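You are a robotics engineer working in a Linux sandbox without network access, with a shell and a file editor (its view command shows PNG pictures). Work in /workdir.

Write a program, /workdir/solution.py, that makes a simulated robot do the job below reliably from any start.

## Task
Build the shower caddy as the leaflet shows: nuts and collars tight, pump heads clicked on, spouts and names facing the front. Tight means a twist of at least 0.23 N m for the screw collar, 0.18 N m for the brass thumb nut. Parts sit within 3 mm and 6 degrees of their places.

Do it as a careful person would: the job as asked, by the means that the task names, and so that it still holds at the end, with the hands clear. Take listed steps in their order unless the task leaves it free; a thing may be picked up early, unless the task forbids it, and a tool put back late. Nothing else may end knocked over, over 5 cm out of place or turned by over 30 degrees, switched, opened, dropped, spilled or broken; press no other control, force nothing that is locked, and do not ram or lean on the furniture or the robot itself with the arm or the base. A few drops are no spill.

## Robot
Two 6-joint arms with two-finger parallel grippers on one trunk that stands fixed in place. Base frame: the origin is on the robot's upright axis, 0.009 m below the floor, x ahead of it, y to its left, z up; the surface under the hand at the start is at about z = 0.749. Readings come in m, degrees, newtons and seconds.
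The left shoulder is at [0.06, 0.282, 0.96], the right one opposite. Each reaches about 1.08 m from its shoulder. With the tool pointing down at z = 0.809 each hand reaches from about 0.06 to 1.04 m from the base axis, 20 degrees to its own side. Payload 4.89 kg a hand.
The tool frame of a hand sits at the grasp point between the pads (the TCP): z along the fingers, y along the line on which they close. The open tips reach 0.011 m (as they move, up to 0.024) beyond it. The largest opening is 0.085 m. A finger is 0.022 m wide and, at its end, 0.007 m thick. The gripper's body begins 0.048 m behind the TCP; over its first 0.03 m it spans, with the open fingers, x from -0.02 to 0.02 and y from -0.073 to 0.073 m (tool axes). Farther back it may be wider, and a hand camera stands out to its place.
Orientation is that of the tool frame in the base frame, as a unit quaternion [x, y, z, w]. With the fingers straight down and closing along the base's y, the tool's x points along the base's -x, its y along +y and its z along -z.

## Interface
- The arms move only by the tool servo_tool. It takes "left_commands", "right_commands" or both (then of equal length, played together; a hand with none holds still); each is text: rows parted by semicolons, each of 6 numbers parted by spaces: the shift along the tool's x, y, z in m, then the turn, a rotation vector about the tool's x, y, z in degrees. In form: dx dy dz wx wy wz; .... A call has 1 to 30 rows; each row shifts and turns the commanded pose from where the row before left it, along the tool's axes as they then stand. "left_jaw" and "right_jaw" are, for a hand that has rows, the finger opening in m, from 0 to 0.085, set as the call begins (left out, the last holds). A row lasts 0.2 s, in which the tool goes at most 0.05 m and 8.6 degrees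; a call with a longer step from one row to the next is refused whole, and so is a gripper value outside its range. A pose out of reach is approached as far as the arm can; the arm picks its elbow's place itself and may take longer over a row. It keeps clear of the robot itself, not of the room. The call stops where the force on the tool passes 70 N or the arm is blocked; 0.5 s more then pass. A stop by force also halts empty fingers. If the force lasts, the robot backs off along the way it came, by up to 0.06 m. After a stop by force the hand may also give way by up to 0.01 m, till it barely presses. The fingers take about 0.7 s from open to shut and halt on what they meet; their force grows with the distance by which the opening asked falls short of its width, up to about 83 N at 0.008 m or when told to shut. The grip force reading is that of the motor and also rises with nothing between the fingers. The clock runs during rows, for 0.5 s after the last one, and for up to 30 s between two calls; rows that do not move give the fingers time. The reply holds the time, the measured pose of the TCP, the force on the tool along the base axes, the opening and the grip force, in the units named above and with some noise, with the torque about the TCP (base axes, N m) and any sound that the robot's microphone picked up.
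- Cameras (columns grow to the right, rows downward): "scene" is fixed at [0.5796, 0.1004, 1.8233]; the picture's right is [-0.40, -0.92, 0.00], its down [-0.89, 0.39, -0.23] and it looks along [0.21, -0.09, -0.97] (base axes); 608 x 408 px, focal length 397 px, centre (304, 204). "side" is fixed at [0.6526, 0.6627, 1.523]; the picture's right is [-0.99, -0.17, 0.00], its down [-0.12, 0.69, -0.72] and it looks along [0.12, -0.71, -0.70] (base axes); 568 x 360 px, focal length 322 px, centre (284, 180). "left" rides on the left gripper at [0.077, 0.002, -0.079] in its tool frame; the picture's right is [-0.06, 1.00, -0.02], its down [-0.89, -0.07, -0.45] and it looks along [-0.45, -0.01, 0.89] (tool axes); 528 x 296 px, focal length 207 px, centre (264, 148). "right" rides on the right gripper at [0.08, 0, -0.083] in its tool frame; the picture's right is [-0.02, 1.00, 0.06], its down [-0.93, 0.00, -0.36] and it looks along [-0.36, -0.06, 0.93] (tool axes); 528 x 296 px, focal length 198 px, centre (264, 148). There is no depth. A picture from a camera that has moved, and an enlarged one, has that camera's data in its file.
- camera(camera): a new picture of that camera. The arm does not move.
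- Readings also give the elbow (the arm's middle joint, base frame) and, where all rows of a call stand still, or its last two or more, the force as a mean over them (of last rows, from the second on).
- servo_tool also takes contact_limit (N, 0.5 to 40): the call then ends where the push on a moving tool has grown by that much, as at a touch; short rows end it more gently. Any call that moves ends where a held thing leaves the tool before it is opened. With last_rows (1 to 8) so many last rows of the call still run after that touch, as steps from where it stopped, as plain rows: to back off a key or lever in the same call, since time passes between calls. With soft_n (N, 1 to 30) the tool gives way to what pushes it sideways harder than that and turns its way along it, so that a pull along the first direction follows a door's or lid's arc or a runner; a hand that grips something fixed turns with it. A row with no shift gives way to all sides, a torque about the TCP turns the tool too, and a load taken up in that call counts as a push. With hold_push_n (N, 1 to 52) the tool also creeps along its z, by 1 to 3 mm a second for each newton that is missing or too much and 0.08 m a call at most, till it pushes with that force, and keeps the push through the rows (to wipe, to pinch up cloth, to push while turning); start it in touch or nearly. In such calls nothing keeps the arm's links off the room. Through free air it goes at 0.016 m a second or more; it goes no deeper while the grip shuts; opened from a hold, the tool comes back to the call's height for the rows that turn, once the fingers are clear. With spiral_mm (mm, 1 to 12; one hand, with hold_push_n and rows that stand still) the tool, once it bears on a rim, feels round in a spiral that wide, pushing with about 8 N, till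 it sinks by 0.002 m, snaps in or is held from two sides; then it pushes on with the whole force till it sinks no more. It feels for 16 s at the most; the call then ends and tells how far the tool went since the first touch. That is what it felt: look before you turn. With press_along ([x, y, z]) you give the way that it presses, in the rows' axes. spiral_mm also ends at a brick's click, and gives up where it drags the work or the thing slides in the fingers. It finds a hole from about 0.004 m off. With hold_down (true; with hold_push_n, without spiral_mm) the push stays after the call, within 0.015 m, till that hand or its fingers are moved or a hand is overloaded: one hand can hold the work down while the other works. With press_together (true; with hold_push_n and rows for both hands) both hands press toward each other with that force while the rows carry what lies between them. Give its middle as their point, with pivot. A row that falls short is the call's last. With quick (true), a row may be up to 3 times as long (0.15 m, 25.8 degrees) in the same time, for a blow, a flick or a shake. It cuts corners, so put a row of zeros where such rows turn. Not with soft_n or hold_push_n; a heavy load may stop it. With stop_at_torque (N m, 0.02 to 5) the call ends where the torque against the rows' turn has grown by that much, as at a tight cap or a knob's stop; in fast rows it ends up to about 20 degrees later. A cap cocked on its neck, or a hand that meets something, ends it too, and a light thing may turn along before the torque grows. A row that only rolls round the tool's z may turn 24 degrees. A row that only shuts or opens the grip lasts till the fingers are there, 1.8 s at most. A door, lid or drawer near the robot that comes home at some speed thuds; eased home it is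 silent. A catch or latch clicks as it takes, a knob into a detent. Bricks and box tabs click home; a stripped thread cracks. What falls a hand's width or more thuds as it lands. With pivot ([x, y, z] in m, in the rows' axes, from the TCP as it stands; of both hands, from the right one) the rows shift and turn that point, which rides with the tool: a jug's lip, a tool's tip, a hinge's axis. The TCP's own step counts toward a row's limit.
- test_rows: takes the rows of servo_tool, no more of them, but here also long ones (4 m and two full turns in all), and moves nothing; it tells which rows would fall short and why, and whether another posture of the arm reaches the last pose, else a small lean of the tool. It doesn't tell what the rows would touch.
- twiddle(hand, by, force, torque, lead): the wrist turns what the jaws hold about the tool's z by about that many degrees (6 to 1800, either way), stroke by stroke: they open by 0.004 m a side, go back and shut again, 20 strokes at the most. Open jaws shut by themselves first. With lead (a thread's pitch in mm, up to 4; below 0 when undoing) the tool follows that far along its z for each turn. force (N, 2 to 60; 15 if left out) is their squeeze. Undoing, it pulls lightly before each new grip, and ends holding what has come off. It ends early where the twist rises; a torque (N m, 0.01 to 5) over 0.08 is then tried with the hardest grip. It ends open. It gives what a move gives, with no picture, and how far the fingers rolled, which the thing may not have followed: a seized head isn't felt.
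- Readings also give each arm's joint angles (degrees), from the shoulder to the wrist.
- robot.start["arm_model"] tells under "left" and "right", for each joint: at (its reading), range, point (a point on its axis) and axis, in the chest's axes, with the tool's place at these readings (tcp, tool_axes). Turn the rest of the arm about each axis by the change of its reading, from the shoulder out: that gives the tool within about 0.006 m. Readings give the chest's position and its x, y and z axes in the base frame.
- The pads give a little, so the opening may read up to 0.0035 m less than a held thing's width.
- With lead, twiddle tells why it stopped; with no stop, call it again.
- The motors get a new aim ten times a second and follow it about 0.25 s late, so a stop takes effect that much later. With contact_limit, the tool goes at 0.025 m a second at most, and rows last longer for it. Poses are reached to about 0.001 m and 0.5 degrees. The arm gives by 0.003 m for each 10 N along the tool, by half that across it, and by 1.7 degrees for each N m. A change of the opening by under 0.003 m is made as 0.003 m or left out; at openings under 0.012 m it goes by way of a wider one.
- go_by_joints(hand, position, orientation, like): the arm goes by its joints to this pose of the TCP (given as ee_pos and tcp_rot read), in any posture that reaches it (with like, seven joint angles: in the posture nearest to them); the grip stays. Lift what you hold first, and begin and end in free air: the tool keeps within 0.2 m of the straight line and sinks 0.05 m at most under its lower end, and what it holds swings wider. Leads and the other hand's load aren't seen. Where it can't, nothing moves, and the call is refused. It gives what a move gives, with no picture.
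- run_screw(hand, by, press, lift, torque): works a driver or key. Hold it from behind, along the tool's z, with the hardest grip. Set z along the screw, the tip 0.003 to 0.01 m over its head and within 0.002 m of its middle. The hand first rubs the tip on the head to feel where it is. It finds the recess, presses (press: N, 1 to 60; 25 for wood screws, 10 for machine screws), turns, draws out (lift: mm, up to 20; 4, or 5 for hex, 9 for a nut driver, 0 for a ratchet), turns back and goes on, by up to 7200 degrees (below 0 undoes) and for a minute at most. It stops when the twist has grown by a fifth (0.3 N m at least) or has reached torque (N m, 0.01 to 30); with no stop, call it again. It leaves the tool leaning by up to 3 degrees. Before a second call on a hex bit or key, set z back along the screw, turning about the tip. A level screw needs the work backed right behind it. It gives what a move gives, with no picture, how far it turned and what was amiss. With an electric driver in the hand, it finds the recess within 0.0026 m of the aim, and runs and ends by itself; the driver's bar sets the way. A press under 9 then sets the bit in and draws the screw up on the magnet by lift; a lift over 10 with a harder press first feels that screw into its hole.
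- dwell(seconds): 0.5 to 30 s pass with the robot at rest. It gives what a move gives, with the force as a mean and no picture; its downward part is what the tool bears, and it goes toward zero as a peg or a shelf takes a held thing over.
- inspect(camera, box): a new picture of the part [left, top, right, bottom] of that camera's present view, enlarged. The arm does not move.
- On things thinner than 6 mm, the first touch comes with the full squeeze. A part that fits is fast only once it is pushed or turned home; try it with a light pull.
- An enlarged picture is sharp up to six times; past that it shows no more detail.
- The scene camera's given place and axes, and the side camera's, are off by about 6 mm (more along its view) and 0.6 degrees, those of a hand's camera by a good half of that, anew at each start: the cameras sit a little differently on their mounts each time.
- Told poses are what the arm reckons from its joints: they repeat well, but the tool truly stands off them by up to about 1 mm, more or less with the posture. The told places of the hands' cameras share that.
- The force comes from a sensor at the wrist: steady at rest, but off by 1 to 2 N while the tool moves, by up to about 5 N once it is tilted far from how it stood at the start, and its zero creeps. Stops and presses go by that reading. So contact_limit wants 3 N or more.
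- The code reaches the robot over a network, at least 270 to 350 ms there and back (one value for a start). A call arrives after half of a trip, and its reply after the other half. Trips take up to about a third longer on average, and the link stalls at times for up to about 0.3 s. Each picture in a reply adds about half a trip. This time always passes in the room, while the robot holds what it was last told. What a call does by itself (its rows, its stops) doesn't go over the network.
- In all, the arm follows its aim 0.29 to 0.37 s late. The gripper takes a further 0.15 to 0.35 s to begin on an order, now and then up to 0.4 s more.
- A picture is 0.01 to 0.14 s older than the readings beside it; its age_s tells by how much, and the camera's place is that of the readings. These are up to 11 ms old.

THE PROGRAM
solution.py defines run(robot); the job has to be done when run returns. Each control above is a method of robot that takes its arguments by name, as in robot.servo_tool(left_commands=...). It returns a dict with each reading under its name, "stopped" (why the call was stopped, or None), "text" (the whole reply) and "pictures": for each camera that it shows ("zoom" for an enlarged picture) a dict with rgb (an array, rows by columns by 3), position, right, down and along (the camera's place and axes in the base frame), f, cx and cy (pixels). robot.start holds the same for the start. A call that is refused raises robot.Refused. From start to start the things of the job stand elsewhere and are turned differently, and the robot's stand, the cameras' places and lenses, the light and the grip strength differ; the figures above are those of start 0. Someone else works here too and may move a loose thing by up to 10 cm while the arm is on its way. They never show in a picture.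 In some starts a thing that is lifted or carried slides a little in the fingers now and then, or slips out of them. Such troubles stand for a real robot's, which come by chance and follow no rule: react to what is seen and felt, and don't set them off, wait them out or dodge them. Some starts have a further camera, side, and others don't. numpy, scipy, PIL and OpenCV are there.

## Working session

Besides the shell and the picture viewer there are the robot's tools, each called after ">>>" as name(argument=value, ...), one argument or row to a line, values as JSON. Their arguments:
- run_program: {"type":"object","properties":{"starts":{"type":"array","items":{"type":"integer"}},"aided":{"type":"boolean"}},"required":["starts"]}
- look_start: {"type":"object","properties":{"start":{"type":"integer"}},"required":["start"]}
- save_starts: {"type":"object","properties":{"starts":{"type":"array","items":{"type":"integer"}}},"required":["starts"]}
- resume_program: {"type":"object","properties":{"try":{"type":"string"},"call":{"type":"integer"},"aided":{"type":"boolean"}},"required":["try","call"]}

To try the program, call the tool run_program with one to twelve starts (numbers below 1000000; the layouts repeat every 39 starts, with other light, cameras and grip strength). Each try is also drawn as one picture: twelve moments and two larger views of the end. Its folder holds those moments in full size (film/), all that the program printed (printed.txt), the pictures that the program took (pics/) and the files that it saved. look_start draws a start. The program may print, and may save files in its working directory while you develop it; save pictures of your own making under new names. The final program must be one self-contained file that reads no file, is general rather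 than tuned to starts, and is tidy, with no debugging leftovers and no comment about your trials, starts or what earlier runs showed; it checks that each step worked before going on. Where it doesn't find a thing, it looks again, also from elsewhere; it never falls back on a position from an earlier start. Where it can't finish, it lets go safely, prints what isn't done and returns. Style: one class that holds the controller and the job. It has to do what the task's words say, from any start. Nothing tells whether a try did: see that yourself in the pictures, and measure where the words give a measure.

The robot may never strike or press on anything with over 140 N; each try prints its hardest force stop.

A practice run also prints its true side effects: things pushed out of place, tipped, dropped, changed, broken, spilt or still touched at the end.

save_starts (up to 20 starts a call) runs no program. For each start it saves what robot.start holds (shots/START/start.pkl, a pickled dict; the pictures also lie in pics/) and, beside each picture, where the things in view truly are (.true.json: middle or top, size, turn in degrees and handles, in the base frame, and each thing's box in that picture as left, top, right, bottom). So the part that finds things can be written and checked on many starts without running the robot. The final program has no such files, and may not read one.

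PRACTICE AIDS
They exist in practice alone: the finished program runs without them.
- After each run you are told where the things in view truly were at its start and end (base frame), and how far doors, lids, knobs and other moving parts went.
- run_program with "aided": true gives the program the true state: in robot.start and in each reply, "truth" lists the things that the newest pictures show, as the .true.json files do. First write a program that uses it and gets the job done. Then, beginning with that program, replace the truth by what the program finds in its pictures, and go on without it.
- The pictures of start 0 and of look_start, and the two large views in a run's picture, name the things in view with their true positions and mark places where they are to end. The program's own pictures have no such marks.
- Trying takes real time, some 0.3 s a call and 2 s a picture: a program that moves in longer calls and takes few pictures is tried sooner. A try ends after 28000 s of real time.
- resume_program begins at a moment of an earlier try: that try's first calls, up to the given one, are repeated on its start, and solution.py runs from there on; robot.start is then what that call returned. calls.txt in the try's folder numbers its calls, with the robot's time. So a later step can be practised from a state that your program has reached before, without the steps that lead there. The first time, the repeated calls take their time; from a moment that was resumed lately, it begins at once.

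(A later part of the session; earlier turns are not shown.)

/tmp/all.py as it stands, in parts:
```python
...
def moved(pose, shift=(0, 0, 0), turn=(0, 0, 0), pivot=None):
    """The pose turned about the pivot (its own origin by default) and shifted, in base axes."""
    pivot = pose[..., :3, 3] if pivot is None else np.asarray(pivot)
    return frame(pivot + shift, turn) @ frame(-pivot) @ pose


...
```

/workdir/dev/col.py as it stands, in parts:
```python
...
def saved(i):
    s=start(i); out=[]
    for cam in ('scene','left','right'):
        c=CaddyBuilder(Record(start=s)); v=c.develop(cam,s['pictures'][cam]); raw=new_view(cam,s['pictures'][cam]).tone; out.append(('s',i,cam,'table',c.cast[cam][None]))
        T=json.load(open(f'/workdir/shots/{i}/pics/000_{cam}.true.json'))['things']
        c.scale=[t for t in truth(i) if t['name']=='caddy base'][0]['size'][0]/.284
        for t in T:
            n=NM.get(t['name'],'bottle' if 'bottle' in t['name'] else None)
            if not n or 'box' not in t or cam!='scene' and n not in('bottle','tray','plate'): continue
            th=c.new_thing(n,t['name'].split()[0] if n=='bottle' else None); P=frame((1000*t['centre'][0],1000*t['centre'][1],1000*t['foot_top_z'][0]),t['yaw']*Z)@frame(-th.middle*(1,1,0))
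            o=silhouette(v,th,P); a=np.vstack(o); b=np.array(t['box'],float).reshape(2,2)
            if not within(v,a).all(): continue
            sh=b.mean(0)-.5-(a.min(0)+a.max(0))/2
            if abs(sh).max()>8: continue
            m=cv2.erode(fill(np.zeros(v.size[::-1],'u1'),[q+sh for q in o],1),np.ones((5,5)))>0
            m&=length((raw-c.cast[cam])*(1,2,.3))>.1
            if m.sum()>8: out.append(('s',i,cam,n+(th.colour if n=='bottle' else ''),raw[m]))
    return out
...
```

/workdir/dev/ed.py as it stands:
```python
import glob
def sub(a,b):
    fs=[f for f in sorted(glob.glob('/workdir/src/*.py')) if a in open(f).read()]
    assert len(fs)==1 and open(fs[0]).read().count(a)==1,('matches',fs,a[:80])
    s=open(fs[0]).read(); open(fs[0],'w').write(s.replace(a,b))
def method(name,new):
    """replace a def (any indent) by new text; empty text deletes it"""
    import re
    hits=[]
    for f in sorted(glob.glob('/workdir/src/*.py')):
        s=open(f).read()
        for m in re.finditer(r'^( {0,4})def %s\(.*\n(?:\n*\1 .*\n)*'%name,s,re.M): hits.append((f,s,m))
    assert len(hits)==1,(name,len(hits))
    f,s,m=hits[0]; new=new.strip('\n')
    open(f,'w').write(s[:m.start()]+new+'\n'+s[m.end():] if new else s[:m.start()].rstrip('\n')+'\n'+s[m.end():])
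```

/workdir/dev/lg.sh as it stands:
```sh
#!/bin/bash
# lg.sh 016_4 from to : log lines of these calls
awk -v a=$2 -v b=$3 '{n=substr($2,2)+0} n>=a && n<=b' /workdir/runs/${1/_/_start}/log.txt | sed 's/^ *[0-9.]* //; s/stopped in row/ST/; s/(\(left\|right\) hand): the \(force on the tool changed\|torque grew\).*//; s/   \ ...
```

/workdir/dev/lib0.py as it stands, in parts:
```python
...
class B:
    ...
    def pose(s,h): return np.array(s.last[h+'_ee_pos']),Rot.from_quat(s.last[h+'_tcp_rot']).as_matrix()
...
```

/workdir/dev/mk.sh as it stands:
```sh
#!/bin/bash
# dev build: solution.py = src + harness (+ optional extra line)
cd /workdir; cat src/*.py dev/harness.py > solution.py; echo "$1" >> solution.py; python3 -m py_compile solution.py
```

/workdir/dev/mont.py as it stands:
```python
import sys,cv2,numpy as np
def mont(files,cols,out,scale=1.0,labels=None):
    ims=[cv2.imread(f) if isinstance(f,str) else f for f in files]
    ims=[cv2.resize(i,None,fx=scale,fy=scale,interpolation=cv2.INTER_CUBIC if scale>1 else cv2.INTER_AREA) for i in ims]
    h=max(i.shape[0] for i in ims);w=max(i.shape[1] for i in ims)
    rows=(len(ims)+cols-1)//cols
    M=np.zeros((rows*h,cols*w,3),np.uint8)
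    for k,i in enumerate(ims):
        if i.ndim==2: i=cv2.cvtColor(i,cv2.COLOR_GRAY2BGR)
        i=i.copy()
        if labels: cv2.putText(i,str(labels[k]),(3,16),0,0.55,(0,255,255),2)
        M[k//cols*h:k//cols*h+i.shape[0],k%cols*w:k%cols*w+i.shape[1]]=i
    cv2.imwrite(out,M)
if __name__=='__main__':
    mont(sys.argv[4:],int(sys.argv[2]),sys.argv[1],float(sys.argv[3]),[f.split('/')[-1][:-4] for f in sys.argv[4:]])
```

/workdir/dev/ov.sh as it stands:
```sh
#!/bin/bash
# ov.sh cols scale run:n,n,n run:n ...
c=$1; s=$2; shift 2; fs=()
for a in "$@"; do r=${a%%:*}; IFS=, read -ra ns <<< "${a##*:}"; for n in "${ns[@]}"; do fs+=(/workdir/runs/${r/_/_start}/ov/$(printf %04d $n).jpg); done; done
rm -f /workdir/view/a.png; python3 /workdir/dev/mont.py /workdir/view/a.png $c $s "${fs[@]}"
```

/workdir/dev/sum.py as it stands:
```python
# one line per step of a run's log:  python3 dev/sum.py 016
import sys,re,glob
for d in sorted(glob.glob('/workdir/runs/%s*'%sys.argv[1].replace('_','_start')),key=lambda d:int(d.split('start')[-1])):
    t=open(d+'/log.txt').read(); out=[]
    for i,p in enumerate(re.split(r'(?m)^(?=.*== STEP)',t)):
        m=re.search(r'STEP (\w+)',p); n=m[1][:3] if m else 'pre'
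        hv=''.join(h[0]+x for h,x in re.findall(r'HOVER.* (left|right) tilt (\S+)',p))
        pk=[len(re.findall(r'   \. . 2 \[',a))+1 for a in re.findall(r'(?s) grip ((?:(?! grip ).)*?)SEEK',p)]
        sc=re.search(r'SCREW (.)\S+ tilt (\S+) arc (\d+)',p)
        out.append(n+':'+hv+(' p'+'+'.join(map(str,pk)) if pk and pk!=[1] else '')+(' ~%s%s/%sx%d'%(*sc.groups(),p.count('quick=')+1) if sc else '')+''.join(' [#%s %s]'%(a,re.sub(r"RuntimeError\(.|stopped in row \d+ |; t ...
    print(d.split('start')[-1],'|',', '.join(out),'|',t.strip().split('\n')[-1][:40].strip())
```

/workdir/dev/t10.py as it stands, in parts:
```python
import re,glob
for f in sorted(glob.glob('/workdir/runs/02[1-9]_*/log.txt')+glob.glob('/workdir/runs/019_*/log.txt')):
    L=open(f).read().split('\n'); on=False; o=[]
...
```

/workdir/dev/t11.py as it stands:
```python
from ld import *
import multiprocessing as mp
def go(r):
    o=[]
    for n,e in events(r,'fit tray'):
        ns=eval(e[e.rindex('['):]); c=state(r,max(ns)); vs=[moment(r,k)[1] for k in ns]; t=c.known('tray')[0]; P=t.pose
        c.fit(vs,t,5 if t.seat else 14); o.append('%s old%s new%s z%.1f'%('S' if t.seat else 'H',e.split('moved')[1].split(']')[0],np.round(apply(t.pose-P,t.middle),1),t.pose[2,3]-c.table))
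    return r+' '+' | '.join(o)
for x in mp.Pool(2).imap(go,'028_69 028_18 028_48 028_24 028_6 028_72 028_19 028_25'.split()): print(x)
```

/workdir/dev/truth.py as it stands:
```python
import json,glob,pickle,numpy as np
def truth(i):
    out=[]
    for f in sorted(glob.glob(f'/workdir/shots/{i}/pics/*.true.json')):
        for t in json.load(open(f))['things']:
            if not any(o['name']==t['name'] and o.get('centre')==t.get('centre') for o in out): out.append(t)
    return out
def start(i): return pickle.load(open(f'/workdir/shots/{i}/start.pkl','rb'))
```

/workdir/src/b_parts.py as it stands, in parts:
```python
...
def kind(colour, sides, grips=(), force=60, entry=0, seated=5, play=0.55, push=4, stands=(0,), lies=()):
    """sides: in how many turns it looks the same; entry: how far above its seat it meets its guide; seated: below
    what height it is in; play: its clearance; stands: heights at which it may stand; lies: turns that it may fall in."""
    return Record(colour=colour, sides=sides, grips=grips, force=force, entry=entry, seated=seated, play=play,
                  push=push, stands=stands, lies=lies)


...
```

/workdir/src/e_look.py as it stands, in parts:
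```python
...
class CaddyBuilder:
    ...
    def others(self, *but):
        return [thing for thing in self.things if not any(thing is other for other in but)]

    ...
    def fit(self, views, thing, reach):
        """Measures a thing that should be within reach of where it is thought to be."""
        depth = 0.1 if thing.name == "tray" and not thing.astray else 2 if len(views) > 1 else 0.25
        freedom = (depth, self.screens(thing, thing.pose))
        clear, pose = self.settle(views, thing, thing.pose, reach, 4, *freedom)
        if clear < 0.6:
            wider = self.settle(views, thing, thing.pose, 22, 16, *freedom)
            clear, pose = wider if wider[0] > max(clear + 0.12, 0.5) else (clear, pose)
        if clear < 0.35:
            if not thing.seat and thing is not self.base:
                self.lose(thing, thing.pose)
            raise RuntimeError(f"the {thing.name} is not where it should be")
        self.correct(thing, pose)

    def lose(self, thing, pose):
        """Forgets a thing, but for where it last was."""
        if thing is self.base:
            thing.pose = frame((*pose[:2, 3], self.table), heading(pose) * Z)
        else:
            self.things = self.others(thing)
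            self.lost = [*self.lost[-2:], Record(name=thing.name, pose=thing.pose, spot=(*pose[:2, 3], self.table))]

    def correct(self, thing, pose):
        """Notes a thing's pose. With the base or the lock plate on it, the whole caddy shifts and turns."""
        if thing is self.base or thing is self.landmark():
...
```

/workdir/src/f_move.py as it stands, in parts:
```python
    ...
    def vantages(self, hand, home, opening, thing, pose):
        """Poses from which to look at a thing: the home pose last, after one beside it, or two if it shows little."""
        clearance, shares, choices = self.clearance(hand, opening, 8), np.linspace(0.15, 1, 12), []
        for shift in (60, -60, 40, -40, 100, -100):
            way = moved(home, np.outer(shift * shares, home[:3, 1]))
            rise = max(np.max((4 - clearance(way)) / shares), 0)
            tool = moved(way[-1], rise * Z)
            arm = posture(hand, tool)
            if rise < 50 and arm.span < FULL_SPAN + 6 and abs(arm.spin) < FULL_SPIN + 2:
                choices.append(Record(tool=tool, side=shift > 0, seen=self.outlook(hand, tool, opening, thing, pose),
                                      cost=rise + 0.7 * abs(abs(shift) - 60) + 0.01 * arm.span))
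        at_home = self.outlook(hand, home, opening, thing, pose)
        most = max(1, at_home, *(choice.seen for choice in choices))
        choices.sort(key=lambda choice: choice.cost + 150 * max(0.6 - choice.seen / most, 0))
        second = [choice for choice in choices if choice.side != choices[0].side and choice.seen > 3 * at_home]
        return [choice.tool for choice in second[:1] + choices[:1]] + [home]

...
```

```bash
cd /workdir/dev && cat > t12.py <<'EOF'
from truth import *
import re
for f in sorted(glob.glob('/workdir/runs/02[1-9]_*/log.txt')+glob.glob('/workdir/runs/019_*/log.txt')):
    r=f.split('/')[-2]; n=int(r.split('start')[1]); T=truth(n); t=open(f).read()
    z=np.mean([1000*x['foot_top_z'][0] for x in T if 'bottle' in x['name'] or 'base' in x['name']]); s=[x for x in T if 'base' in x['name']][0]['size'][0]/.284
    m=re.search(r'LOOK s=(\S+) z=(\S+)',t)
    if not m: continue
    zs=lambda nm:[round(float(q)-z,1) for q in re.findall(r'fit %s \S+ \S+ \[\s*\S+\s+\S+\s+(\S+?)\s*\]'%nm,t)]
    print(r.replace('start',''),'ds%.3f dz%.1f'%(float(m[1])-s,float(m[2])-z),'base',zs('base')[:8],'nut/col',[q for q in zs('(?:nut|collar)') if abs(q)<5][:5])
EOF
python3 t12.py | sed 's/np.float64//g; s/[()]//g'
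```

```text
019_11 ds-0.001 dz-0.7 base [0.1, 0.2, 0.6, 0.6, 0.0, 0.0, 1.1, 1.0] nut/col [-0.7, 0.2, -0.9, -0.9, -1.0]
019_12 ds-0.002 dz1.2 base [1.6, 1.6, 1.6, 1.7, 1.6, 1.6, 1.2] nut/col [1.1, 1.1, 0.4, 0.5, 0.8]
019_13 ds-0.003 dz1.6 base [1.4, 1.0, 1.5, 1.6, 1.4, 1.4, 1.7, 1.2] nut/col [0.1, 1.7, 0.2, 0.3, 0.1]
019_14 ds0.001 dz0.5 base [1.1, 1.2, 0.9, 1.1, 1.4, 1.3, 1.3, 0.8] nut/col [1.1, 0.8, 0.7, 0.2, 0.4]
021_21 ds-0.002 dz0.9 base [0.5, 0.7, 0.7, 1.0, 0.4, 0.4, 0.6, 0.6] nut/col [-1.2, -1.3, 0.0, 0.1, -0.6]
021_23 ds0.001 dz0.6 base [1.3, 1.9, 1.4, 1.3, 1.3, 1.5, 1.8, 1.6] nut/col [0.3, 1.0, 1.6, 1.0, 0.7]
021_25 ds0.002 dz-0.8 base [-0.7, 0.6, 1.1, 1.1, 1.0, -0.5] nut/col [0.4, 0.3, -0.5, -0.2, -0.2]
021_33 ds0.002 dz-1.0 base [-0.7, -0.2, 0.1, 0.0, 0.0, 0.4, 1.2, 1.1] nut/col [-1.2, -0.4, 0.8, -1.3, -0.9]
022_15 ds0.001 dz-0.7 base [] nut/col []
022_16 ds-0.000 dz-2.0 base [] nut/col []
022_17 ds0.000 dz0.0 base [] nut/col []
022_19 ds-0.002 dz0.4 base [] nut/col []
023_15 ds0.001 dz-0.4 base [0.2, 1.2, 0.7, 1.4, 1.4] nut/col []
023_16 ds-0.000 dz-2.0 base [-0.9, 0.9] nut/col []
023_17 ds0.000 dz-0.1 base [0.6, -0.2, 0.4, 0.4, 0.8] nut/col [0.4, -0.5, -0.1]
023_19 ds-0.003 dz0.3 base [1.0, 1.0, 1.6, 1.5, 1.5] nut/col [0.9, 0.4, 0.5]
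024_20 ds0.001 dz-0.3 base [0.5, 1.2, 1.4, 1.0, 0.5] nut/col [0.2, 1.2, -0.3, -0.5, -0.5]
024_22 ds-0.002 dz0.0 base [1.0, 1.0, 1.3, 1.2, 0.3, 0.3, 1.0] nut/col [0.8, 0.2, 0.2, -0.8, -0.6]
024_26 ds-0.000 dz0.2 base [-0.4, 0.3, 0.6, 1.9, 0.7, 0.9] nut/col [1.2, 1.0, 0.6, 0.4, -0.4]
024_27 ds-0.001 dz0.4 base [1.0, 0.5, 1.4, 0.7] nut/col [0.2, 0.8, 0.1, 0.0]
025_18 ds0.000 dz-0.2 base [-0.6] nut/col []
025_24 ds0.001 dz-2.9 base [-0.6, 0.5, 0.2, 0.0, 0.0, -0.3, -0.6] nut/col []
025_29 ds-0.001 dz0.2 base [0.7, 1.1, 0.5, 0.2, 0.9, 0.4, 0.4, 1.0] nut/col [0.3, 0.4, -0.6, -0.4, -0.3]
025_36 ds-0.001 dz-0.9 base [0.2, 0.5, 0.4, 0.5, 0.5, -0.3, 0.5, 0.5] nut/col [-0.3, 0.2, -0.3, -0.8, -0.8]
025_47 ds0.002 dz-1.0 base [0.1, 0.2, 0.6, 0.5, -0.5, -0.2, 0.2, 0.2] nut/col [-0.3, -0.5, -1.3, -1.4, -0.6]
025_48 ds0.001 dz-0.5 base [0.1] nut/col []
025_49 ds0.000 dz0.2 base [0.0, 1.6, 0.9, 0.4, 0.5, 0.5, 1.5, 1.3] nut/col [0.4, 0.3, 0.4, 0.1, 0.5]
025_69 ds0.002 dz-1.0 base [0.1, 1.1, 0.4, 1.5] nut/col []
028_18 ds0.001 dz-0.3 base [-0.6, -0.1, 0.2, 0.2, 0.1, -0.7, 1.7, 1.8] nut/col [-0.3, 1.2, -0.5, -1.3, 0.2]
028_19 ds-0.001 dz-0.2 base [-0.9, 0.6, 0.6, 0.6, 0.7, 0.0, 1.3, 0.5] nut/col [-0.1, 0.4, 0.0, 0.0, 0.0]
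028_24 ds0.001 dz-2.7 base [-1.3, -0.1, 0.0, -0.3, -0.3, -0.5, -0.8, -1.0] nut/col []
028_25 ds0.003 dz-0.9 base [-0.9, -0.1, 0.6, 0.7, 0.4, -0.1] nut/col [0.3, 0.0, -0.4, 0.1, 0.1]
028_48 ds0.001 dz-0.5 base [0.2, 0.5, 0.8, 0.4, 0.4, -0.2, 0.8, 0.6] nut/col [1.2, -0.2, -0.2, -0.6, -0.5]
028_6 ds0.002 dz-0.9 base [-0.6, 0.4, 1.0, 0.4, 0.5, -0.7, 0.0, 1.5] nut/col [0.3, -0.2, -0.5, -1.4, -1.0]
028_69 ds0.002 dz-1.2 base [0.4, 1.2, 1.0, 0.9, 0.9, 0.6, -0.2, 0.9] nut/col [0.8, 0.6, 0.0, 0.4, -0.0]
028_72 ds0.000 dz1.2 base [1.5, 1.1, 1.4, 1.0, 1.0, 0.7, 0.7, 1.9] nut/col [0.5, 0.0, 1.8, 0.1, 0.6]
```

```bash
cd /workdir/dev && cat > p20.py <<'EOF'
from ed import *
sub("""        depth = 0.1 if thing.name == "tray" and not thing.astray else 2 if len(views) > 1 else 0.25
""","""        depth = 0.25 if len(views) < 2 else 0.6 if thing.name == "tray" and not thing.astray else 2
""")
sub("""        for shift in (60, -60, 40, -40, 100, -100):
            way = moved(home, np.outer(shift * shares, home[:3, 1]))
""","""        to_other_end = 60 * home[:3, 0] * (1, 1, 0) * (thing.name == "tray")
        for shift in (60, -60, 40, -40, 100, -100):
            way = moved(home, np.outer(shares, shift * home[:3, 1] + to_other_end))
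""")
EOF
python3 p20.py; python3 t11.py
```

```text
028_69 H old [ 2.2  2.  -2.6 new[ 1.5  0.3 -0.1] z-0.0 | S old [-0.2 -5.2  2.  new[ 0.4 -4.7  0.5] z9.2 | H old [-0.8  1.   1.5 new[-0.8  1.   1.5] z12.2 | H old [-0.1 -0.2  0.5 new[-0.1 -0.2  0.5] z15.4 | S old [-0.4 -0.4  0.8 new[-0.3 -0.2  0.6] z8.9
028_18 H old [-0.4  0.1 -0.7 new[-0.4  0.3 -0.3] z-0.1 | S old [-0.1  0.2  0.8 new[0.  0.1 0.5] z6.3
028_48 H old [-0.1 -0.7  1.3 new[-0.1 -0.5  0.6] z0.7 | S old [-0.  -0.5  1.4 new[ 0.1 -0.3  0.9] z7.8
028_24 H old [-0.  -1.4  1.6 new[ 0.1 -1.1  0.9] z1.3 | S old [-0.7 -1.2  0.4 new[-0.6 -1.3  0.2] z7.8
028_6 H old [-0.7  0.3 -0.5 new[-0.7  0.2 -0.2] z-0.1 | S old [-0.5 -0.5  0.2 new[-0.5 -0.5  0.1] z7.3
028_72 H old [ 0.6 -0.2 -1.1 new[ 0.5 -0.  -0.6] z-0.5 | S old [ 0.2 -0.3 -0.8 new[ 0.2 -0.4 -0.5] z5.0
028_19 H old [ 1.  -0.   0.2 new[ 1.  -0.1  0.1] z0.5 | S old [ 1.6 -2.3  1.  new[ 1.8 -2.8  0.3] z6.1
028_25 H old [ 0.8 -1.3  0.5 new[ 0.8 -1.2  0.3] z0.5 | H old [-0.1  0.5  2.  new[0.2 0.7 1. ] z1.0 | S old [-0.6  0.3  0.7 new[-0.6  0.5  0.5] z6.9
```

```bash
cd /workdir/dev && cat > p21.py <<'EOF'
from ed import *
sub("""            raise RuntimeError(f"the {thing.name} is not where it should be")
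        self.correct(thing, pose)
""","""            raise RuntimeError(f"the {thing.name} is not where it should be")
        self.correct(thing, pose)
        if len(views) > 1 and thing.kind.stands == (0,) and not thing.seat and not thing.astray:
            self.level(thing)

    def level(self, thing):
        \"\"\"Brings the table, and what lies loose on it, nearer to the height at which a thing is seen to stand.\"\"\"
        shift = 0.3 * np.clip(thing.pose[2, 3] - self.table, -3, 3)
        self.table += shift
        self.floor += shift
        for other in self.others(thing, self.base):
            other.pose = moved(other.pose, shift * Z * (not other.seat))
""")
EOF
python3 p21.py; python3 sim.py looks/c{24,19}.pkl 2>&1 | cut -c1-200; ./mk.sh
```

```text
24 t573 cpu20 (903,-27,-79) (903,-27,-79) tra:r0(14) bot:l-20(11) bot:l-35(20) bot:l-45(29) pla:l45(34) nut:l-10(6) ~l-20/160 nut:r-20(10) ~r-25/130 pum:r-35(18) pum:r-30(15) pum:r-25(14) col:l-20(14)
19 t536 cpu17 (873,24,-89) (873,24,-89) tra:l-5(5) bot:l-10(7) bot:l-20(10) bot:l-30(15) pla:l40(26) nut:l-10(5) ~l0/300 nut:r-10(6) ~r-15/150 pum:r-40(20) pum:r-30(16) pum:r-25(13) col:l-15(12) ~l-20
```

>>> run_program(
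  starts=[24,28,31,32,34,35,37,38],
)

```text
start 24: the program ran to its end; ended at 1714 s after 786 calls; force stops 0; side effects: none; picture: runs/030_start24/film.png
truly, at the start (base frame, m): caddy base middle [0.903, -0.026, 0.81], turned -79.0 degrees; green caddy bottle middle [0.665, 0.467, 0.806], turned -71.0 degrees; dip tube pump middle [0.873, -0.251, 0.825], turned 129.0 degrees; green name plate middle [0.788, -0.308, 0.764], turned 95.0 degrees; orange caddy bottle middle [0.832, 0.409, 0.806], turned -53.0 degrees; dip tube pump middle [0.906, -0.296, 0.825], turned 14.0 degrees; orange name plate middle [0.794, -0.393, 0.764], turned 95.0 degrees; pink caddy bottle middle [0.928, 0.279, 0.806], turned -17.0 degrees; dip tube pump middle [0.94, -0.341, 0.825], turned -6.0 degrees; pink name plate middle [0.782, -0.233, 0.764], turned 94.0 degrees; lock plate middle [0.763, 0.04, 0.758], turned 113.0 degrees; white drip tray middle [0.686, 0.027, 0.753], turned -87.0 degrees; screw collar middle [0.764, 0.228, 0.751], turned 151.0 degrees; pump head middle [0.665, 0.187, 0.754], turned -74.0 degrees; screw collar middle [0.862, 0.308, 0.751], turned 17.0 degrees; pump head middle [0.678, 0.249, 0.754], turned 60.0 degrees
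truly, at the end (base frame, m): caddy base middle [0.903, -0.026, 0.81], turned -85.0 degrees; green caddy bottle middle [0.924, 0.048, 0.813], turned -85.0 degrees; dip tube pump middle [0.925, 0.048, 0.841], turned 166.0 degrees; green name plate middle [0.838, 0.04, 0.765], turned -85.0 degrees; orange caddy bottle middle [0.931, -0.023, 0.813], turned -85.0 degrees; dip tube pump middle [0.931, -0.023, 0.841], turned 59.0 degrees; orange name plate middle [0.844, -0.032, 0.765], turned -84.0 degrees; pink caddy bottle middle [0.939, -0.094, 0.813], turned -84.0 degrees; dip tube pump middle [0.939, -0.093, 0.841], turned 30.0 degrees; pink name plate middle [0.851, -0.103, 0.765], turned -84.0 degrees; lock plate middle [0.933, -0.023, 0.855], turned 95.0 degrees; white drip tray middle [0.878, -0.029, 0.76], turned -84.0 degrees; screw collar middle [0.939, -0.094, 0.875], turned -4.0 degrees; pump head middle [0.923, -0.095, 0.912], turned -85.0 degrees; screw collar middle [0.931, -0.023, 0.875], turned -176.0 degrees; pump head middle [0.915, -0.024, 0.912], turned -84.0 degrees
Mishap: the nut was not gripped: it is not between the fingers
Mishap: the name has slipped out of the fingers
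Mishap: the name sits askew
The caddy is built.

start 28: the program ran to its end; ended at 1300 s after 629 calls; force stops 0; side effects: none; picture: runs/030_start28/film.png
truly, at the start (base frame, m): caddy base middle [0.861, 0.044, 0.806], turned -87.0 degrees; green caddy bottle middle [0.64, 0.492, 0.802], turned 101.0 degrees; dip tube pump middle [0.946, -0.228, 0.822], turned -169.0 degrees; green name plate middle [0.767, -0.383, 0.758], turned 89.0 degrees; orange caddy bottle middle [1.008, 0.398, 0.802], turned -78.0 degrees; dip tube pump middle [0.928, -0.285, 0.822], turned 61.0 degrees; orange name plate middle [0.768, -0.293, 0.758], turned -91.0 degrees; pink caddy bottle middle [0.923, 0.316, 0.802], turned -131.0 degrees; dip tube pump middle [0.909, -0.341, 0.822], turned 6.0 degrees; pink name plate middle [0.769, -0.204, 0.758], turned -91.0 degrees; lock plate middle [0.733, 0.024, 0.752], turned -97.0 degrees; white drip tray middle [0.645, -0.017, 0.746], turned -84.0 degrees; screw collar middle [0.885, 0.243, 0.744], turned -112.0 degrees; pump head middle [0.629, 0.257, 0.746], turned -41.0 degrees; screw collar middle [0.734, 0.307, 0.744], turned -108.0 degrees; pump head middle [0.615, 0.355, 0.746], turned -104.0 degrees
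truly, at the end (base frame, m): caddy base middle [0.861, 0.043, 0.806], turned -86.0 degrees; green caddy bottle middle [0.887, 0.12, 0.81], turned 93.0 degrees; dip tube pump middle [0.887, 0.12, 0.839], turned -131.0 degrees; green name plate middle [0.794, 0.113, 0.759], turned -86.0 degrees; orange caddy bottle middle [0.891, 0.044, 0.81], turned -88.0 degrees; dip tube pump middle [0.892, 0.045, 0.839], turned 108.0 degrees; orange name plate middle [0.798, 0.039, 0.759], turned -86.0 degrees; pink caddy bottle middle [0.896, -0.03, 0.81], turned -86.0 degrees; dip tube pump middle [0.896, -0.03, 0.839], turned 39.0 degrees; pink name plate middle [0.803, -0.037, 0.759], turned -86.0 degrees; lock plate middle [0.892, 0.043, 0.853], turned 94.0 degrees; white drip tray middle [0.835, 0.042, 0.753], turned -87.0 degrees; screw collar middle [0.891, 0.044, 0.874], turned -18.0 degrees; pump head middle [0.878, -0.031, 0.914], turned -86.0 degrees; screw collar middle [0.887, 0.12, 0.874], turned -88.0 degrees; pump head middle [0.875, 0.043, 0.915], turned -85.0 degrees
The caddy is built.

start 31: the program ran to its end; ended at 1453 s after 732 calls; force stops 0; side effects: none; picture: runs/030_start31/film.png
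truly, at the start (base frame, m): caddy base middle [0.893, 0.029, 0.806], turned -85.0 degrees; green caddy bottle middle [0.809, 0.409, 0.803], turned 7.0 degrees; dip tube pump middle [0.901, -0.211, 0.821], turned 96.0 degrees; green name plate middle [0.777, -0.344, 0.762], turned -82.0 degrees; orange caddy bottle middle [0.902, 0.25, 0.803], turned -15.0 degrees; dip tube pump middle [0.922, -0.261, 0.821], turned 36.0 degrees; orange name plate middle [0.765, -0.264, 0.762], turned 98.0 degrees; pink caddy bottle middle [0.714, 0.444, 0.803], turned 62.0 degrees; dip tube pump middle [0.942, -0.311, 0.821], turned -40.0 degrees; pink name plate middle [0.789, -0.425, 0.762], turned -82.0 degrees; lock plate middle [0.713, 0.033, 0.758], turned -85.0 degrees; white drip tray middle [0.644, 0.041, 0.751], turned -86.0 degrees; screw collar middle [0.666, 0.308, 0.75], turned -76.0 degrees; pump head middle [0.622, 0.193, 0.752], turned -45.0 degrees; screw collar middle [0.759, 0.276, 0.75], turned -113.0 degrees; pump head middle [0.78, 0.319, 0.752], turned 25.0 degrees
truly, at the end (base frame, m): caddy base middle [0.83, -0.001, 0.806], turned -86.0 degrees; green caddy bottle middle [0.852, 0.07, 0.81], turned 4.0 degrees; dip tube pump middle [0.852, 0.07, 0.837], turned 108.0 degrees; green name plate middle [0.767, 0.064, 0.763], turned -86.0 degrees; orange caddy bottle middle [0.857, 0.002, 0.81], turned 4.0 degrees; dip tube pump middle [0.857, 0.002, 0.837], turned 76.0 degrees; orange name plate middle [0.779, -0.007, 0.763], turned -86.0 degrees; pink caddy bottle middle [0.862, -0.067, 0.81], turned 94.0 degrees; dip tube pump middle [0.862, -0.067, 0.837], turned -17.0 degrees; pink name plate middle [0.789, -0.425, 0.762], turned -82.0 degrees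; lock plate middle [0.857, 0.002, 0.849], turned -86.0 degrees; white drip tray middle [0.806, -0.003, 0.758], turned -86.0 degrees; screw collar middle [0.857, 0.002, 0.868], turned 127.0 degrees; pump head middle [0.846, -0.069, 0.905], turned -85.0 degrees; screw collar middle [0.862, -0.067, 0.868], turned 73.0 degrees; pump head middle [0.837, 0.069, 0.905], turned -85.0 degrees
Mishap: the collar was not gripped: it is not between the fingers
Mishap: the name sits askew
Mishap: no hand can get at the name
Mishap: no name is to be seen
Mishap: no name is to be seen
Not done: orange name, pink name

start 32: the program ran to its end; ended at 1617 s after 781 calls; force stops 0; side effects: none; picture: runs/030_start32/film.png
truly, at the start (base frame, m): caddy base middle [0.86, -0.054, 0.795], turned -103.0 degrees; green caddy bottle middle [0.814, 0.391, 0.792], turned -26.0 degrees; dip tube pump middle [0.933, -0.266, 0.809], turned -15.0 degrees; green name plate middle [0.751, -0.445, 0.753], turned 80.0 degrees; orange caddy bottle middle [0.902, 0.412, 0.792], turned -106.0 degrees; dip tube pump middle [0.92, -0.316, 0.809], turned 54.0 degrees; orange name plate middle [0.764, -0.368, 0.753], turned -100.0 degrees; pink caddy bottle middle [0.947, 0.277, 0.792], turned 116.0 degrees; dip tube pump middle [0.907, -0.366, 0.809], turned 21.0 degrees; pink name plate middle [0.778, -0.291, 0.753], turned -100.0 degrees; lock plate middle [0.638, 0.039, 0.749], turned 88.0 degrees; white drip tray middle [0.724, -0.064, 0.742], turned 74.0 degrees; screw collar middle [0.844, 0.17, 0.741], turned -127.0 degrees; pump head middle [0.605, -0.32, 0.743], turned 171.0 degrees; screw collar middle [0.821, 0.248, 0.741], turned 69.0 degrees; pump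 head middle [0.628, 0.318, 0.743], turned -99.0 degrees
truly, at the end (base frame, m): caddy base middle [0.77, -0.021, 0.795], turned -104.0 degrees; green caddy bottle middle [0.811, 0.036, 0.798], turned -16.0 degrees; dip tube pump middle [0.811, 0.036, 0.824], turned 0.0 degrees; green name plate middle [0.733, 0.055, 0.754], turned -104.0 degrees; orange caddy bottle middle [0.795, -0.028, 0.798], turned -104.0 degrees; dip tube pump middle [0.794, -0.027, 0.824], turned 95.0 degrees; orange name plate middle [0.717, -0.008, 0.754], turned -104.0 degrees; pink caddy bottle middle [0.779, -0.092, 0.798], turned 74.0 degrees; dip tube pump middle [0.779, -0.092, 0.824], turned 54.0 degrees; pink name plate middle [0.701, -0.071, 0.754], turned -104.0 degrees; lock plate middle [0.796, -0.027, 0.836], turned 76.0 degrees; white drip tray middle [0.747, -0.015, 0.749], turned 76.0 degrees; screw collar middle [0.779, -0.092, 0.855], turned 155.0 degrees; pump head middle [0.764, -0.088, 0.89], turned -105.0 degrees; screw collar middle [0.811, 0.036, 0.855], turned -57.0 degrees; pump head middle [0.78, -0.024, 0.89], turned -104.0 degrees
Mishap: the name does not go in
The caddy is built.

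start 34: the program ran to its end; ended at 430 s after 243 calls; force stops 0; side effects: none; picture: runs/030_start34/film.png
truly, at the start (base frame, m): caddy base middle [0.871, -0.043, 0.797], turned -94.0 degrees; green caddy bottle middle [0.948, 0.231, 0.794], turned 82.0 degrees; dip tube pump middle [0.832, -0.347, 0.812], turned -113.0 degrees; green name plate middle [0.728, -0.373, 0.755], turned 84.0 degrees; orange caddy bottle middle [0.86, 0.182, 0.794], turned -150.0 degrees; dip tube pump middle [0.817, -0.397, 0.812], turned 172.0 degrees; orange name plate middle [0.738, -0.295, 0.755], turned -97.0 degrees; pink caddy bottle middle [1.051, 0.265, 0.794], turned 51.0 degrees; dip tube pump middle [0.803, -0.447, 0.812], turned 84.0 degrees; pink name plate middle [0.747, -0.218, 0.755], turned -97.0 degrees; lock plate middle [0.716, -0.029, 0.752], turned 71.0 degrees; white drip tray middle [0.636, -0.045, 0.745], turned -98.0 degrees; screw collar middle [0.625, -0.254, 0.743], turned -104.0 degrees; pump head middle [0.735, 0.162, 0.745], turned -9.0 degrees; screw collar middle [0.654, 0.186, 0.743], turned -100.0 degrees; pump head middle [0.84, 0.313, 0.745], turned -147.0 degrees
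truly, at the end (base frame, m): caddy base middle [0.836, -0.04, 0.797], turned -104.0 degrees; green caddy bottle middle [0.877, 0.018, 0.801], turned 76.0 degrees; dip tube pump middle [0.832, -0.347, 0.812], turned -113.0 degrees; green name plate middle [0.728, -0.373, 0.755], turned 84.0 degrees; orange caddy bottle middle [0.862, -0.046, 0.801], turned 166.0 degrees; dip tube pump middle [0.817, -0.397, 0.812], turned 172.0 degrees; orange name plate middle [0.738, -0.295, 0.755], turned -97.0 degrees; pink caddy bottle middle [0.847, -0.111, 0.801], turned 76.0 degrees; dip tube pump middle [0.803, -0.447, 0.812], turned 84.0 degrees; pink name plate middle [0.747, -0.218, 0.755], turned -97.0 degrees; lock plate middle [0.754, -0.026, 0.739], turned 76.0 degrees; white drip tray middle [0.813, -0.034, 0.751], turned -104.0 degrees; screw collar middle [0.625, -0.254, 0.743], turned -104.0 degrees; pump head middle [0.735, 0.162, 0.745], turned -9.0 degrees; screw collar middle [0.654, 0.186, 0.743], turned -100.0 degrees; pump head middle [0.84, 0.313, 0.745], turned -147.0 degrees
Mishap: the plate has slipped out of the fingers
Mishap: no hand can get at the plate
Mishap: no hand can get at the plate
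Mishap: no hand can get at the plate
Not done: plate, nut, nut, pump, pump, pump, collar, collar, collar, head, head, head, green name, orange name, pink name

start 35: the program ran to its end; ended at 1628 s after 778 calls; force stops 0; side effects: none; picture: runs/030_start35/film.png
truly, at the start (base frame, m): caddy base middle [0.87, -0.04, 0.81], turned -113.0 degrees; green caddy bottle middle [0.926, 0.154, 0.806], turned 117.0 degrees; dip tube pump middle [0.818, -0.255, 0.825], turned 129.0 degrees; green name plate middle [0.746, -0.257, 0.764], turned 69.0 degrees; orange caddy bottle middle [0.873, 0.44, 0.806], turned 3.0 degrees; dip tube pump middle [0.81, -0.311, 0.825], turned 131.0 degrees; orange name plate middle [0.686, -0.414, 0.764], turned 69.0 degrees; pink caddy bottle middle [0.867, 0.234, 0.806], turned -177.0 degrees; dip tube pump middle [0.801, -0.366, 0.825], turned 156.0 degrees; pink name plate middle [0.716, -0.335, 0.764], turned 69.0 degrees; lock plate middle [0.718, -0.02, 0.759], turned -85.0 degrees; white drip tray middle [0.627, -0.135, 0.753], turned -99.0 degrees; screw collar middle [0.746, 0.427, 0.751], turned -108.0 degrees; pump head middle [0.676, 0.169, 0.754], turned -72.0 degrees; screw collar middle [0.747, 0.285, 0.751], turned -22.0 degrees; pump head middle [0.815, 0.284, 0.754], turned -65.0 degrees
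truly, at the end (base frame, m): caddy base middle [0.856, -0.038, 0.81], turned -93.0 degrees; green caddy bottle middle [0.888, 0.031, 0.813], turned 87.0 degrees; dip tube pump middle [0.888, 0.031, 0.841], turned 126.0 degrees; green name plate middle [0.802, 0.035, 0.765], turned -93.0 degrees; orange caddy bottle middle [0.885, -0.04, 0.813], turned -4.0 degrees; dip tube pump middle [0.884, -0.04, 0.841], turned 144.0 degrees; orange name plate middle [0.797, -0.035, 0.765], turned -93.0 degrees; pink caddy bottle middle [0.88, -0.111, 0.813], turned 177.0 degrees; dip tube pump middle [0.88, -0.111, 0.841], turned -169.0 degrees; pink name plate middle [0.794, -0.106, 0.765], turned -93.0 degrees; lock plate middle [0.885, -0.04, 0.854], turned 87.0 degrees; white drip tray middle [0.831, -0.037, 0.76], turned -93.0 degrees; screw collar middle [0.888, 0.031, 0.874], turned 134.0 degrees; pump head middle [0.864, -0.11, 0.911], turned -94.0 degrees; screw collar middle [0.885, -0.04, 0.874], turned -139.0 degrees; pump head middle [0.871, 0.032, 0.911], turned -92.0 degrees
Mishap: the name sits askew
Mishap: no hand can get at the name
The caddy is built.

start 37: the program ran to its end; ended at 1753 s after 890 calls; force stops 0; side effects: none; picture: runs/030_start37/film.png
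truly, at the start (base frame, m): caddy base middle [0.903, 0.062, 0.805], turned -92.0 degrees; green caddy bottle middle [0.914, 0.411, 0.801], turned 84.0 degrees; dip tube pump middle [0.872, -0.152, 0.82], turned 91.0 degrees; green name plate middle [0.737, -0.298, 0.759], turned 90.0 degrees; orange caddy bottle middle [0.867, 0.55, 0.801], turned -16.0 degrees; dip tube pump middle [0.884, -0.207, 0.82], turned 113.0 degrees; orange name plate middle [0.738, -0.382, 0.759], turned 90.0 degrees; pink caddy bottle middle [0.956, 0.289, 0.801], turned 57.0 degrees; dip tube pump middle [0.894, -0.262, 0.82], turned 33.0 degrees; pink name plate middle [0.737, -0.214, 0.759], turned 90.0 degrees; lock plate middle [0.716, 0.048, 0.755], turned -101.0 degrees; white drip tray middle [0.626, 0.013, 0.748], turned -92.0 degrees; screw collar middle [0.744, 0.25, 0.746], turned -107.0 degrees; pump head middle [0.625, 0.202, 0.749], turned -4.0 degrees; screw collar middle [0.793, 0.393, 0.746], turned -83.0 degrees; pump head middle [0.636, 0.292, 0.749], turned -83.0 degrees
truly, at the end (base frame, m): caddy base middle [0.862, 0.06, 0.805], turned -93.0 degrees; green caddy bottle middle [0.894, 0.128, 0.808], turned 87.0 degrees; dip tube pump middle [0.894, 0.129, 0.836], turned 122.0 degrees; green name plate middle [0.671, 0.21, 0.741], turned -61.0 degrees; orange caddy bottle middle [0.89, 0.059, 0.808], turned -3.0 degrees; dip tube pump middle [0.89, 0.059, 0.836], turned 145.0 degrees; orange name plate middle [0.738, -0.382, 0.759], turned 90.0 degrees; pink caddy bottle middle [0.886, -0.012, 0.808], turned 86.0 degrees; dip tube pump middle [0.886, -0.012, 0.836], turned 97.0 degrees; pink name plate middle [0.737, -0.214, 0.759], turned 90.0 degrees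; lock plate middle [0.889, 0.058, 0.849], turned -93.0 degrees; white drip tray middle [0.837, 0.062, 0.755], turned -93.0 degrees; screw collar middle [0.886, -0.012, 0.869], turned 97.0 degrees; pump head middle [0.87, -0.011, 0.906], turned -94.0 degrees; screw collar middle [0.894, 0.128, 0.869], turned 125.0 degrees; pump head middle [0.874, 0.06, 0.906], turned -93.0 degrees
Mishap: the name sits askew
Mishap: the name is not where it should be
Mishap: the name does not go in
Mishap: stopped in row 1 (left hand): the held thing left the tool; the commanded pose is now the measured one
Not done: green name, orange name, pink name

start 38: the program ran to its end; ended at 1604 s after 740 calls; force stops 0; side effects: none; picture: runs/030_start38/film.png
truly, at the start (base frame, m): caddy base middle [0.894, -0.134, 0.809], turned -97.0 degrees; green caddy bottle middle [0.876, 0.145, 0.805], turned -137.0 degrees; dip tube pump middle [0.87, -0.344, 0.825], turned 57.0 degrees; green name plate middle [0.76, -0.533, 0.761], turned 96.0 degrees; orange caddy bottle middle [0.675, 0.35, 0.805], turned 60.0 degrees; dip tube pump middle [0.861, -0.402, 0.825], turned 97.0 degrees; orange name plate middle [0.751, -0.445, 0.761], turned 96.0 degrees; pink caddy bottle middle [0.846, 0.297, 0.805], turned 147.0 degrees; dip tube pump middle [0.854, -0.461, 0.825], turned -65.0 degrees; pink name plate middle [0.742, -0.356, 0.761], turned 96.0 degrees; lock plate middle [0.759, -0.115, 0.755], turned -106.0 degrees; white drip tray middle [0.673, -0.121, 0.749], turned -96.0 degrees; screw collar middle [0.758, 0.126, 0.747], turned 153.0 degrees; pump head middle [0.63, 0.121, 0.75], turned -95.0 degrees; screw collar middle [0.785, 0.175, 0.747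], turned -94.0 degrees; pump head middle [0.688, 0.227, 0.75], turned -87.0 degrees
truly, at the end (base frame, m): caddy base middle [0.895, -0.133, 0.809], turned -98.0 degrees; green caddy bottle middle [0.935, -0.063, 0.813], turned 171.0 degrees; dip tube pump middle [0.935, -0.063, 0.842], turned 66.0 degrees; green name plate middle [0.843, -0.051, 0.762], turned -98.0 degrees; orange caddy bottle middle [0.925, -0.138, 0.813], turned -8.0 degrees; dip tube pump middle [0.925, -0.138, 0.842], turned 127.0 degrees; orange name plate middle [0.833, -0.125, 0.762], turned -97.0 degrees; pink caddy bottle middle [0.914, -0.211, 0.813], turned 82.0 degrees; dip tube pump middle [0.913, -0.211, 0.842], turned -54.0 degrees; pink name plate middle [0.822, -0.199, 0.762], turned -98.0 degrees; lock plate middle [0.925, -0.138, 0.856], turned 82.0 degrees; white drip tray middle [0.868, -0.13, 0.757], turned -98.0 degrees; screw collar middle [0.914, -0.211, 0.877], turned 151.0 degrees; pump head middle [0.896, -0.209, 0.917], turned -98.0 degrees; screw collar middle [0.925, -0.138, 0.877], turned -72.0 degrees; pump head middle [0.908, -0.136, 0.917], turned -98.0 degrees
Mishap: the tray has slipped out of the fingers
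Mishap: the name has slipped out of the fingers
The caddy is built.
```

```bash
cd /workdir/dev; python3 sum.py 030 | cut -c1-1100
```

```text
24 | pre:, tra:r0, bot:l-20, bot:l-35, bot:l-45, pla:l45, nut:l-10 ~l-20/160x12, nut:r-20 [#190 the nut was not gripped: it is not between the fingers], nut:r-20 ~r-25/130x14, pum:r-35, pum:r-30, pum:r-25, col:l-20 ~l-25/130x7, col:l-30 ~r-30/110x9, col:r-20 ~r-25/120x8, hea:l-25, hea:l-35, hea:r-20, nam:r0 [#583 the name has slipped out of the fingers], nam:r-40l-15 [#658 the name sits askew], nam:r45r45, nam:r-10, nam:r-5r-15 | 1714.3 #786 END real 2082 cpu 128
28 | pre:, tra:l0, bot:l-5, bot:l-20, bot:l-25, pla:l25, nut:l0 ~l0/300x9, nut:r-10 p3 ~r-10/150x13, pum:r-35, pum:r-30, pum:r-20, col:l-10 ~l0/300x3, col:l-15 ~l-20/140x6, col:r-20 ~r-25/140x6, hea:l-10, hea:l-15, hea:r-20, nam:r0r-15 p1+1, nam:r-15, nam:r-15 | 1299.7 #629 END real 1627 cpu 72
31 | pre:, tra:l0, bot:l-5, bot:l-10, bot:l-20, pla:l-15, nut:l0 ~l0/300x9, nut:r0 ~r0/300x9, pum:r-25, pum:r-15, pum:r-15, col:l-5 ~l0/300x3, col:l-10 [#374 the collar was not gripped: it is not between the fingers], col:l-10 ~l-15/160x6, col:l-20 ~r0/300x3, hea:l-5, hea:l-15, hea:r-10, nam:r-15, nam:r30 p3 [#632 the name sits askew], nam: [#667 no hand can get at the name], nam: [#699 no name is to be seen], nam: [#731 no name is to be seen] | 1453.2 #732 END real 1818 cpu 177
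32 | pre:r0, tra:r0, bot:l0, bot:l0, bot:l-10, pla:r0, nut:l0 ~l0/300x8, nut:r0 ~r0/300x8, pum:r-10, pum:r-10, pum:r-5, col:l0 ~l0/300x3, col:r0 ~r0/300x3, col:l-10 ~r0/300x3, hea:l0, hea:l-5, hea:r0, nam:r35 p11+11+11+11 [#626 the name does not go in], nam:r-40 p3, nam:r-20, nam:r-20 | 1617.0 #781 END real 2001 cpu 92
34 | pre:, tra:r0, bot:l-15, bot:l-15, bot:l-40, pla:r-10 [#126 the plate has slipped out of the fingers], pla: [#164 no hand can get at the plate], pla: [#202 no hand can get at the plate], pla: [#240 no hand can get at the plate] | 429.7 #243 END real 469 cpu 90
35 | pre:, tra:r0, bot:l-15, bot:l-20, bot:l-35, pla:r25, nut:l-10 ~l-10/160x14, nut:r0 ~r0/300x9, pum:r-25, pum:r-20, pum:r-15, col:l-15 ~l-20/140x7, col:l-20 ~r-20/150x6, col:r-10 ~r0/300x3, hea:l-15, hea:r-20, hea:r-10, nam:r0r-15 p6+1, nam:r30 p4 [#643 the name sits askew], nam: [#678 no hand can get at the name], nam:l-35 p2, nam:r0r-15 p1+1 | 1627.7 #778 END real 1944 cpu 126
37 | pre:, tra:l0, bot:l-5, bot:l-10, bot:l-20, pla:l-10, nut:l-5 p11+3 ~l0/300x7, nut:r-10 ~r0/300x7, pum:l-35, pum:r-30, pum:r-20, col:l-10 ~l0/300x3, col:l-15 ~l-25/160x6, col:r-20 ~r-25/140x7, hea:l-10, hea:l-15, hea:r-20, nam:r35 p11+1 [#620 the name sits askew], nam:l-15 [#673 the name is not where it should be], nam:l-10l50 p11+11+11 [#840 the name does not go in], nam:l50 [#887 (left hand): the held thing left the tool] | 1753.2 #890 END real 2225 cpu 105
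38 | pre:, tra:r0 [#40 the tray has slipped out of the fingers], tra:r0, bot:r-30, bot:r-30, bot:r-50, pla:r30, nut:l-30 ~l-50/120x30, nut:r-5 p2 ~r0/300x9, pum:r-25, pum:r-20, pum:r-15, col:r-30 ~r-25/120x6, col:r-15 ~r-20/150x5, col:r-10 ~r0/300x3, hea:r-35, hea:r-15, hea:r-10, nam:r5 [#589 the name has slipped out of the fingers], nam:r0l-15, nam:r0r-15 p1+1, nam:r10r-15 p1+1 | 1604.1 #740 END real 1909 cpu 115
```

```bash
cd /workdir/dev && ./lg.sh 030_31 610 634 140 | grep -v feel; ./lg.sh 030_35 622 644 140 | grep -v '^#[0-9]* [lr] '; ls ../runs/030_start31/ov/06[12]*.jpg ../runs/030_start31/ov/063*.jpg
```

```text
#610 r 15 right=0.0649 [775.5 -322.2 831.5] F [-1. 1.8 0.8] T -0.24 -0.19 0.25 gap 65.3 0 e44 s-8
#612 r 4 [767.9 -262.6 830.5] F [-0.7 1.6 0.1] T -0.24 -0.09 0.23 gap 65.3 0 e43 s-4
#613 fit name orange 0.79 [763.9 -263.1 748.6] h98.2 t0.0 moved [-0.1 -0.3 1.7] [0. 0.1 0.6] [613, 611]
#614 r 4 [767.8 -262.7 811.9] F [-0.8 1.2 0. ] T -0.18 -0.08 0.21 gap 65.3 0 e44 s-4
#615 r 5 conta=6 [767.1 -262.9 792.6] F [-0.4 1.2 -0.1] T -0.2 -0.02 0.21 gap 65.3 0 e46 s-5
#616 r 1 right=0.0455 [766.8 -262.9 792.9] F [-0.2 1.7 -0.1] T -0.27 -0.01 0.25 gap 50.8 38 e46 s-5
#617 r 30 [772.3 -64.4 815.4] F [2.7 2.1 -0.3] T -0.23 0.33 -0.16 gap 50.8 38 e88 s-167
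#618 r 1 [772.5 -64.3 809.8] F [3.1 1.4 -0.7] T -0.16 0.35 -0.11 gap 50.8 39 e88 s-167
#620 r 4 [768.3 -4.2 810.6] F [3.1 1.6 0. ] T -0.17 0.39 -0.12 gap 50.8 39 e83 s-163
#621 grip name 0.87 foot [-2.4 -1. -6.1] [0.1 -11.9 -0.3]
#621 fit base light 0.68 [828.9 -1.3 743.6] h-86.0 t0.0 moved [0.4 -1. 0.9] [0. -0. -0.3] [621, 619]
#622 r 2 [765.7 -6.4 800.4] F [2.9 3.6 1.4] T -0.24 0.4 -0.26 gap 50.8 39 e88 s-164
#623 r 7 conta=4 [765.8 -6.7 800.4] F [4.3 3.1 0.8] T -0.3 0.33 -0.26 gap 50.8 38 e88 s-164 ST 4 
#624 r 7 conta=8 [765.6 -6.4 800.3] F [4.6 2.1 0.2] T -0.24 0.38 -0.22 gap 50.8 38 e88 s-164 ST 5 
#625 r 2 [767.4 -7.3 801.7] F [4.5 1.5 -0.9] T -0.14 0.42 -0.16 gap 50.8 38 e88 s-164
#626 r 7 conta=4 [768.3 -7. 799.3] F [3.9 2.1 -1.1] T -0.2 0.23 -0.2 gap 50.8 38 e88 s-164 ST 5 
#627 r 6 conta=8 [769.3 -7.6 792.5] F [6.2 0.7 -0.5] T -0.22 0.15 -0.12 gap 50.8 38 e87 s-164 ST 6 
#627 SEEK True [3.3 -0.8 3.2] [0.1 -0.2 0.2]
#628 r 1 right=0.0598 [767.4 -7.4 792.5] F [4.1 0.9 -0.9] T -0.06 0.37 -0.08 gap 60.0 0 e88 s-164
#629 r 3 [767.8 -7.4 832.2] F [3.5 2. -0.6] T -0.2 0.33 -0.22 gap 60.0 0 e88 s-164
#631 r 4 [771.1 -66.8 831. ] F [3.7 1.9 -0.5] T -0.18 0.36 -0.19 gap 60.0 0 e94 s-168
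#632 fit name orange 0.48 [773.7 -0.9 746.9] h-86.2 t0.1 moved [1.5 4.4 -2.6] [0. 0. -0.2] [630, 632]
#632 NAME orange [0. 0. 0.]
#632 !!! insert RuntimeError('the name sits askew')
#633 r 1 right=0.069 [771.1 -66.7 831. ] F [3.6 2. -0.7] T -0.2 0.34 -0.2 gap 68.9 0 e94 s-168
#634 r 3 [771. -66.8 861.2] F [3.4 2.8 -1.5] T -0.27 0.22 -0.29 gap 68.9 0 e94 s-168
#623 feel False [-0.1 0.8 -0.6]
#629 grip name 0.93 foot [-4.2 0.3 -3.1] [0.1 -11.1 -0.2]
#629 fit base light 0.75 [855.5 -38.7 743.1] h-93.6 t0.1 moved [-1.2 -0.5 -1.2] [-0. -0. -0.4] [629, 627]
#631 feel True [1. -0.1 9.9]
#632 feel True [0.3 0.8 8.5]
#634 feel True [-1.2 0.4 9.6]
#635 feel True [-0.1 0. 9.5]
#637 feel True [0.4 -0.8 7. ]
#638 feel False [1.4 0.3 2.2]
#638 SEEK True [2. -0.6 1.3] [-0.1 -0.2 0.3]
#643 fit name orange 0.00 [807.2 -32.7 748. ] h-93.2 t0.1 moved [10.3 2.4 -1.1] [-0. -0.1 0.4] [641, 643]
#643 NAME orange [-0.3 0.3 180. ]
#643 !!! insert RuntimeError('the name sits askew')
../runs/030_start31/ov/0611.jpg
../runs/030_start31/ov/0613.jpg
../runs/030_start31/ov/0619.jpg
../runs/030_start31/ov/0621.jpg
../runs/030_start31/ov/0630.jpg
../runs/030_start31/ov/0632.jpg
```

```bash
cd /workdir/dev && ./ov.sh 3 0.75 030_31:611,613,619,621,630,632 030_35:629,641,643
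```

```text
(no output)
```

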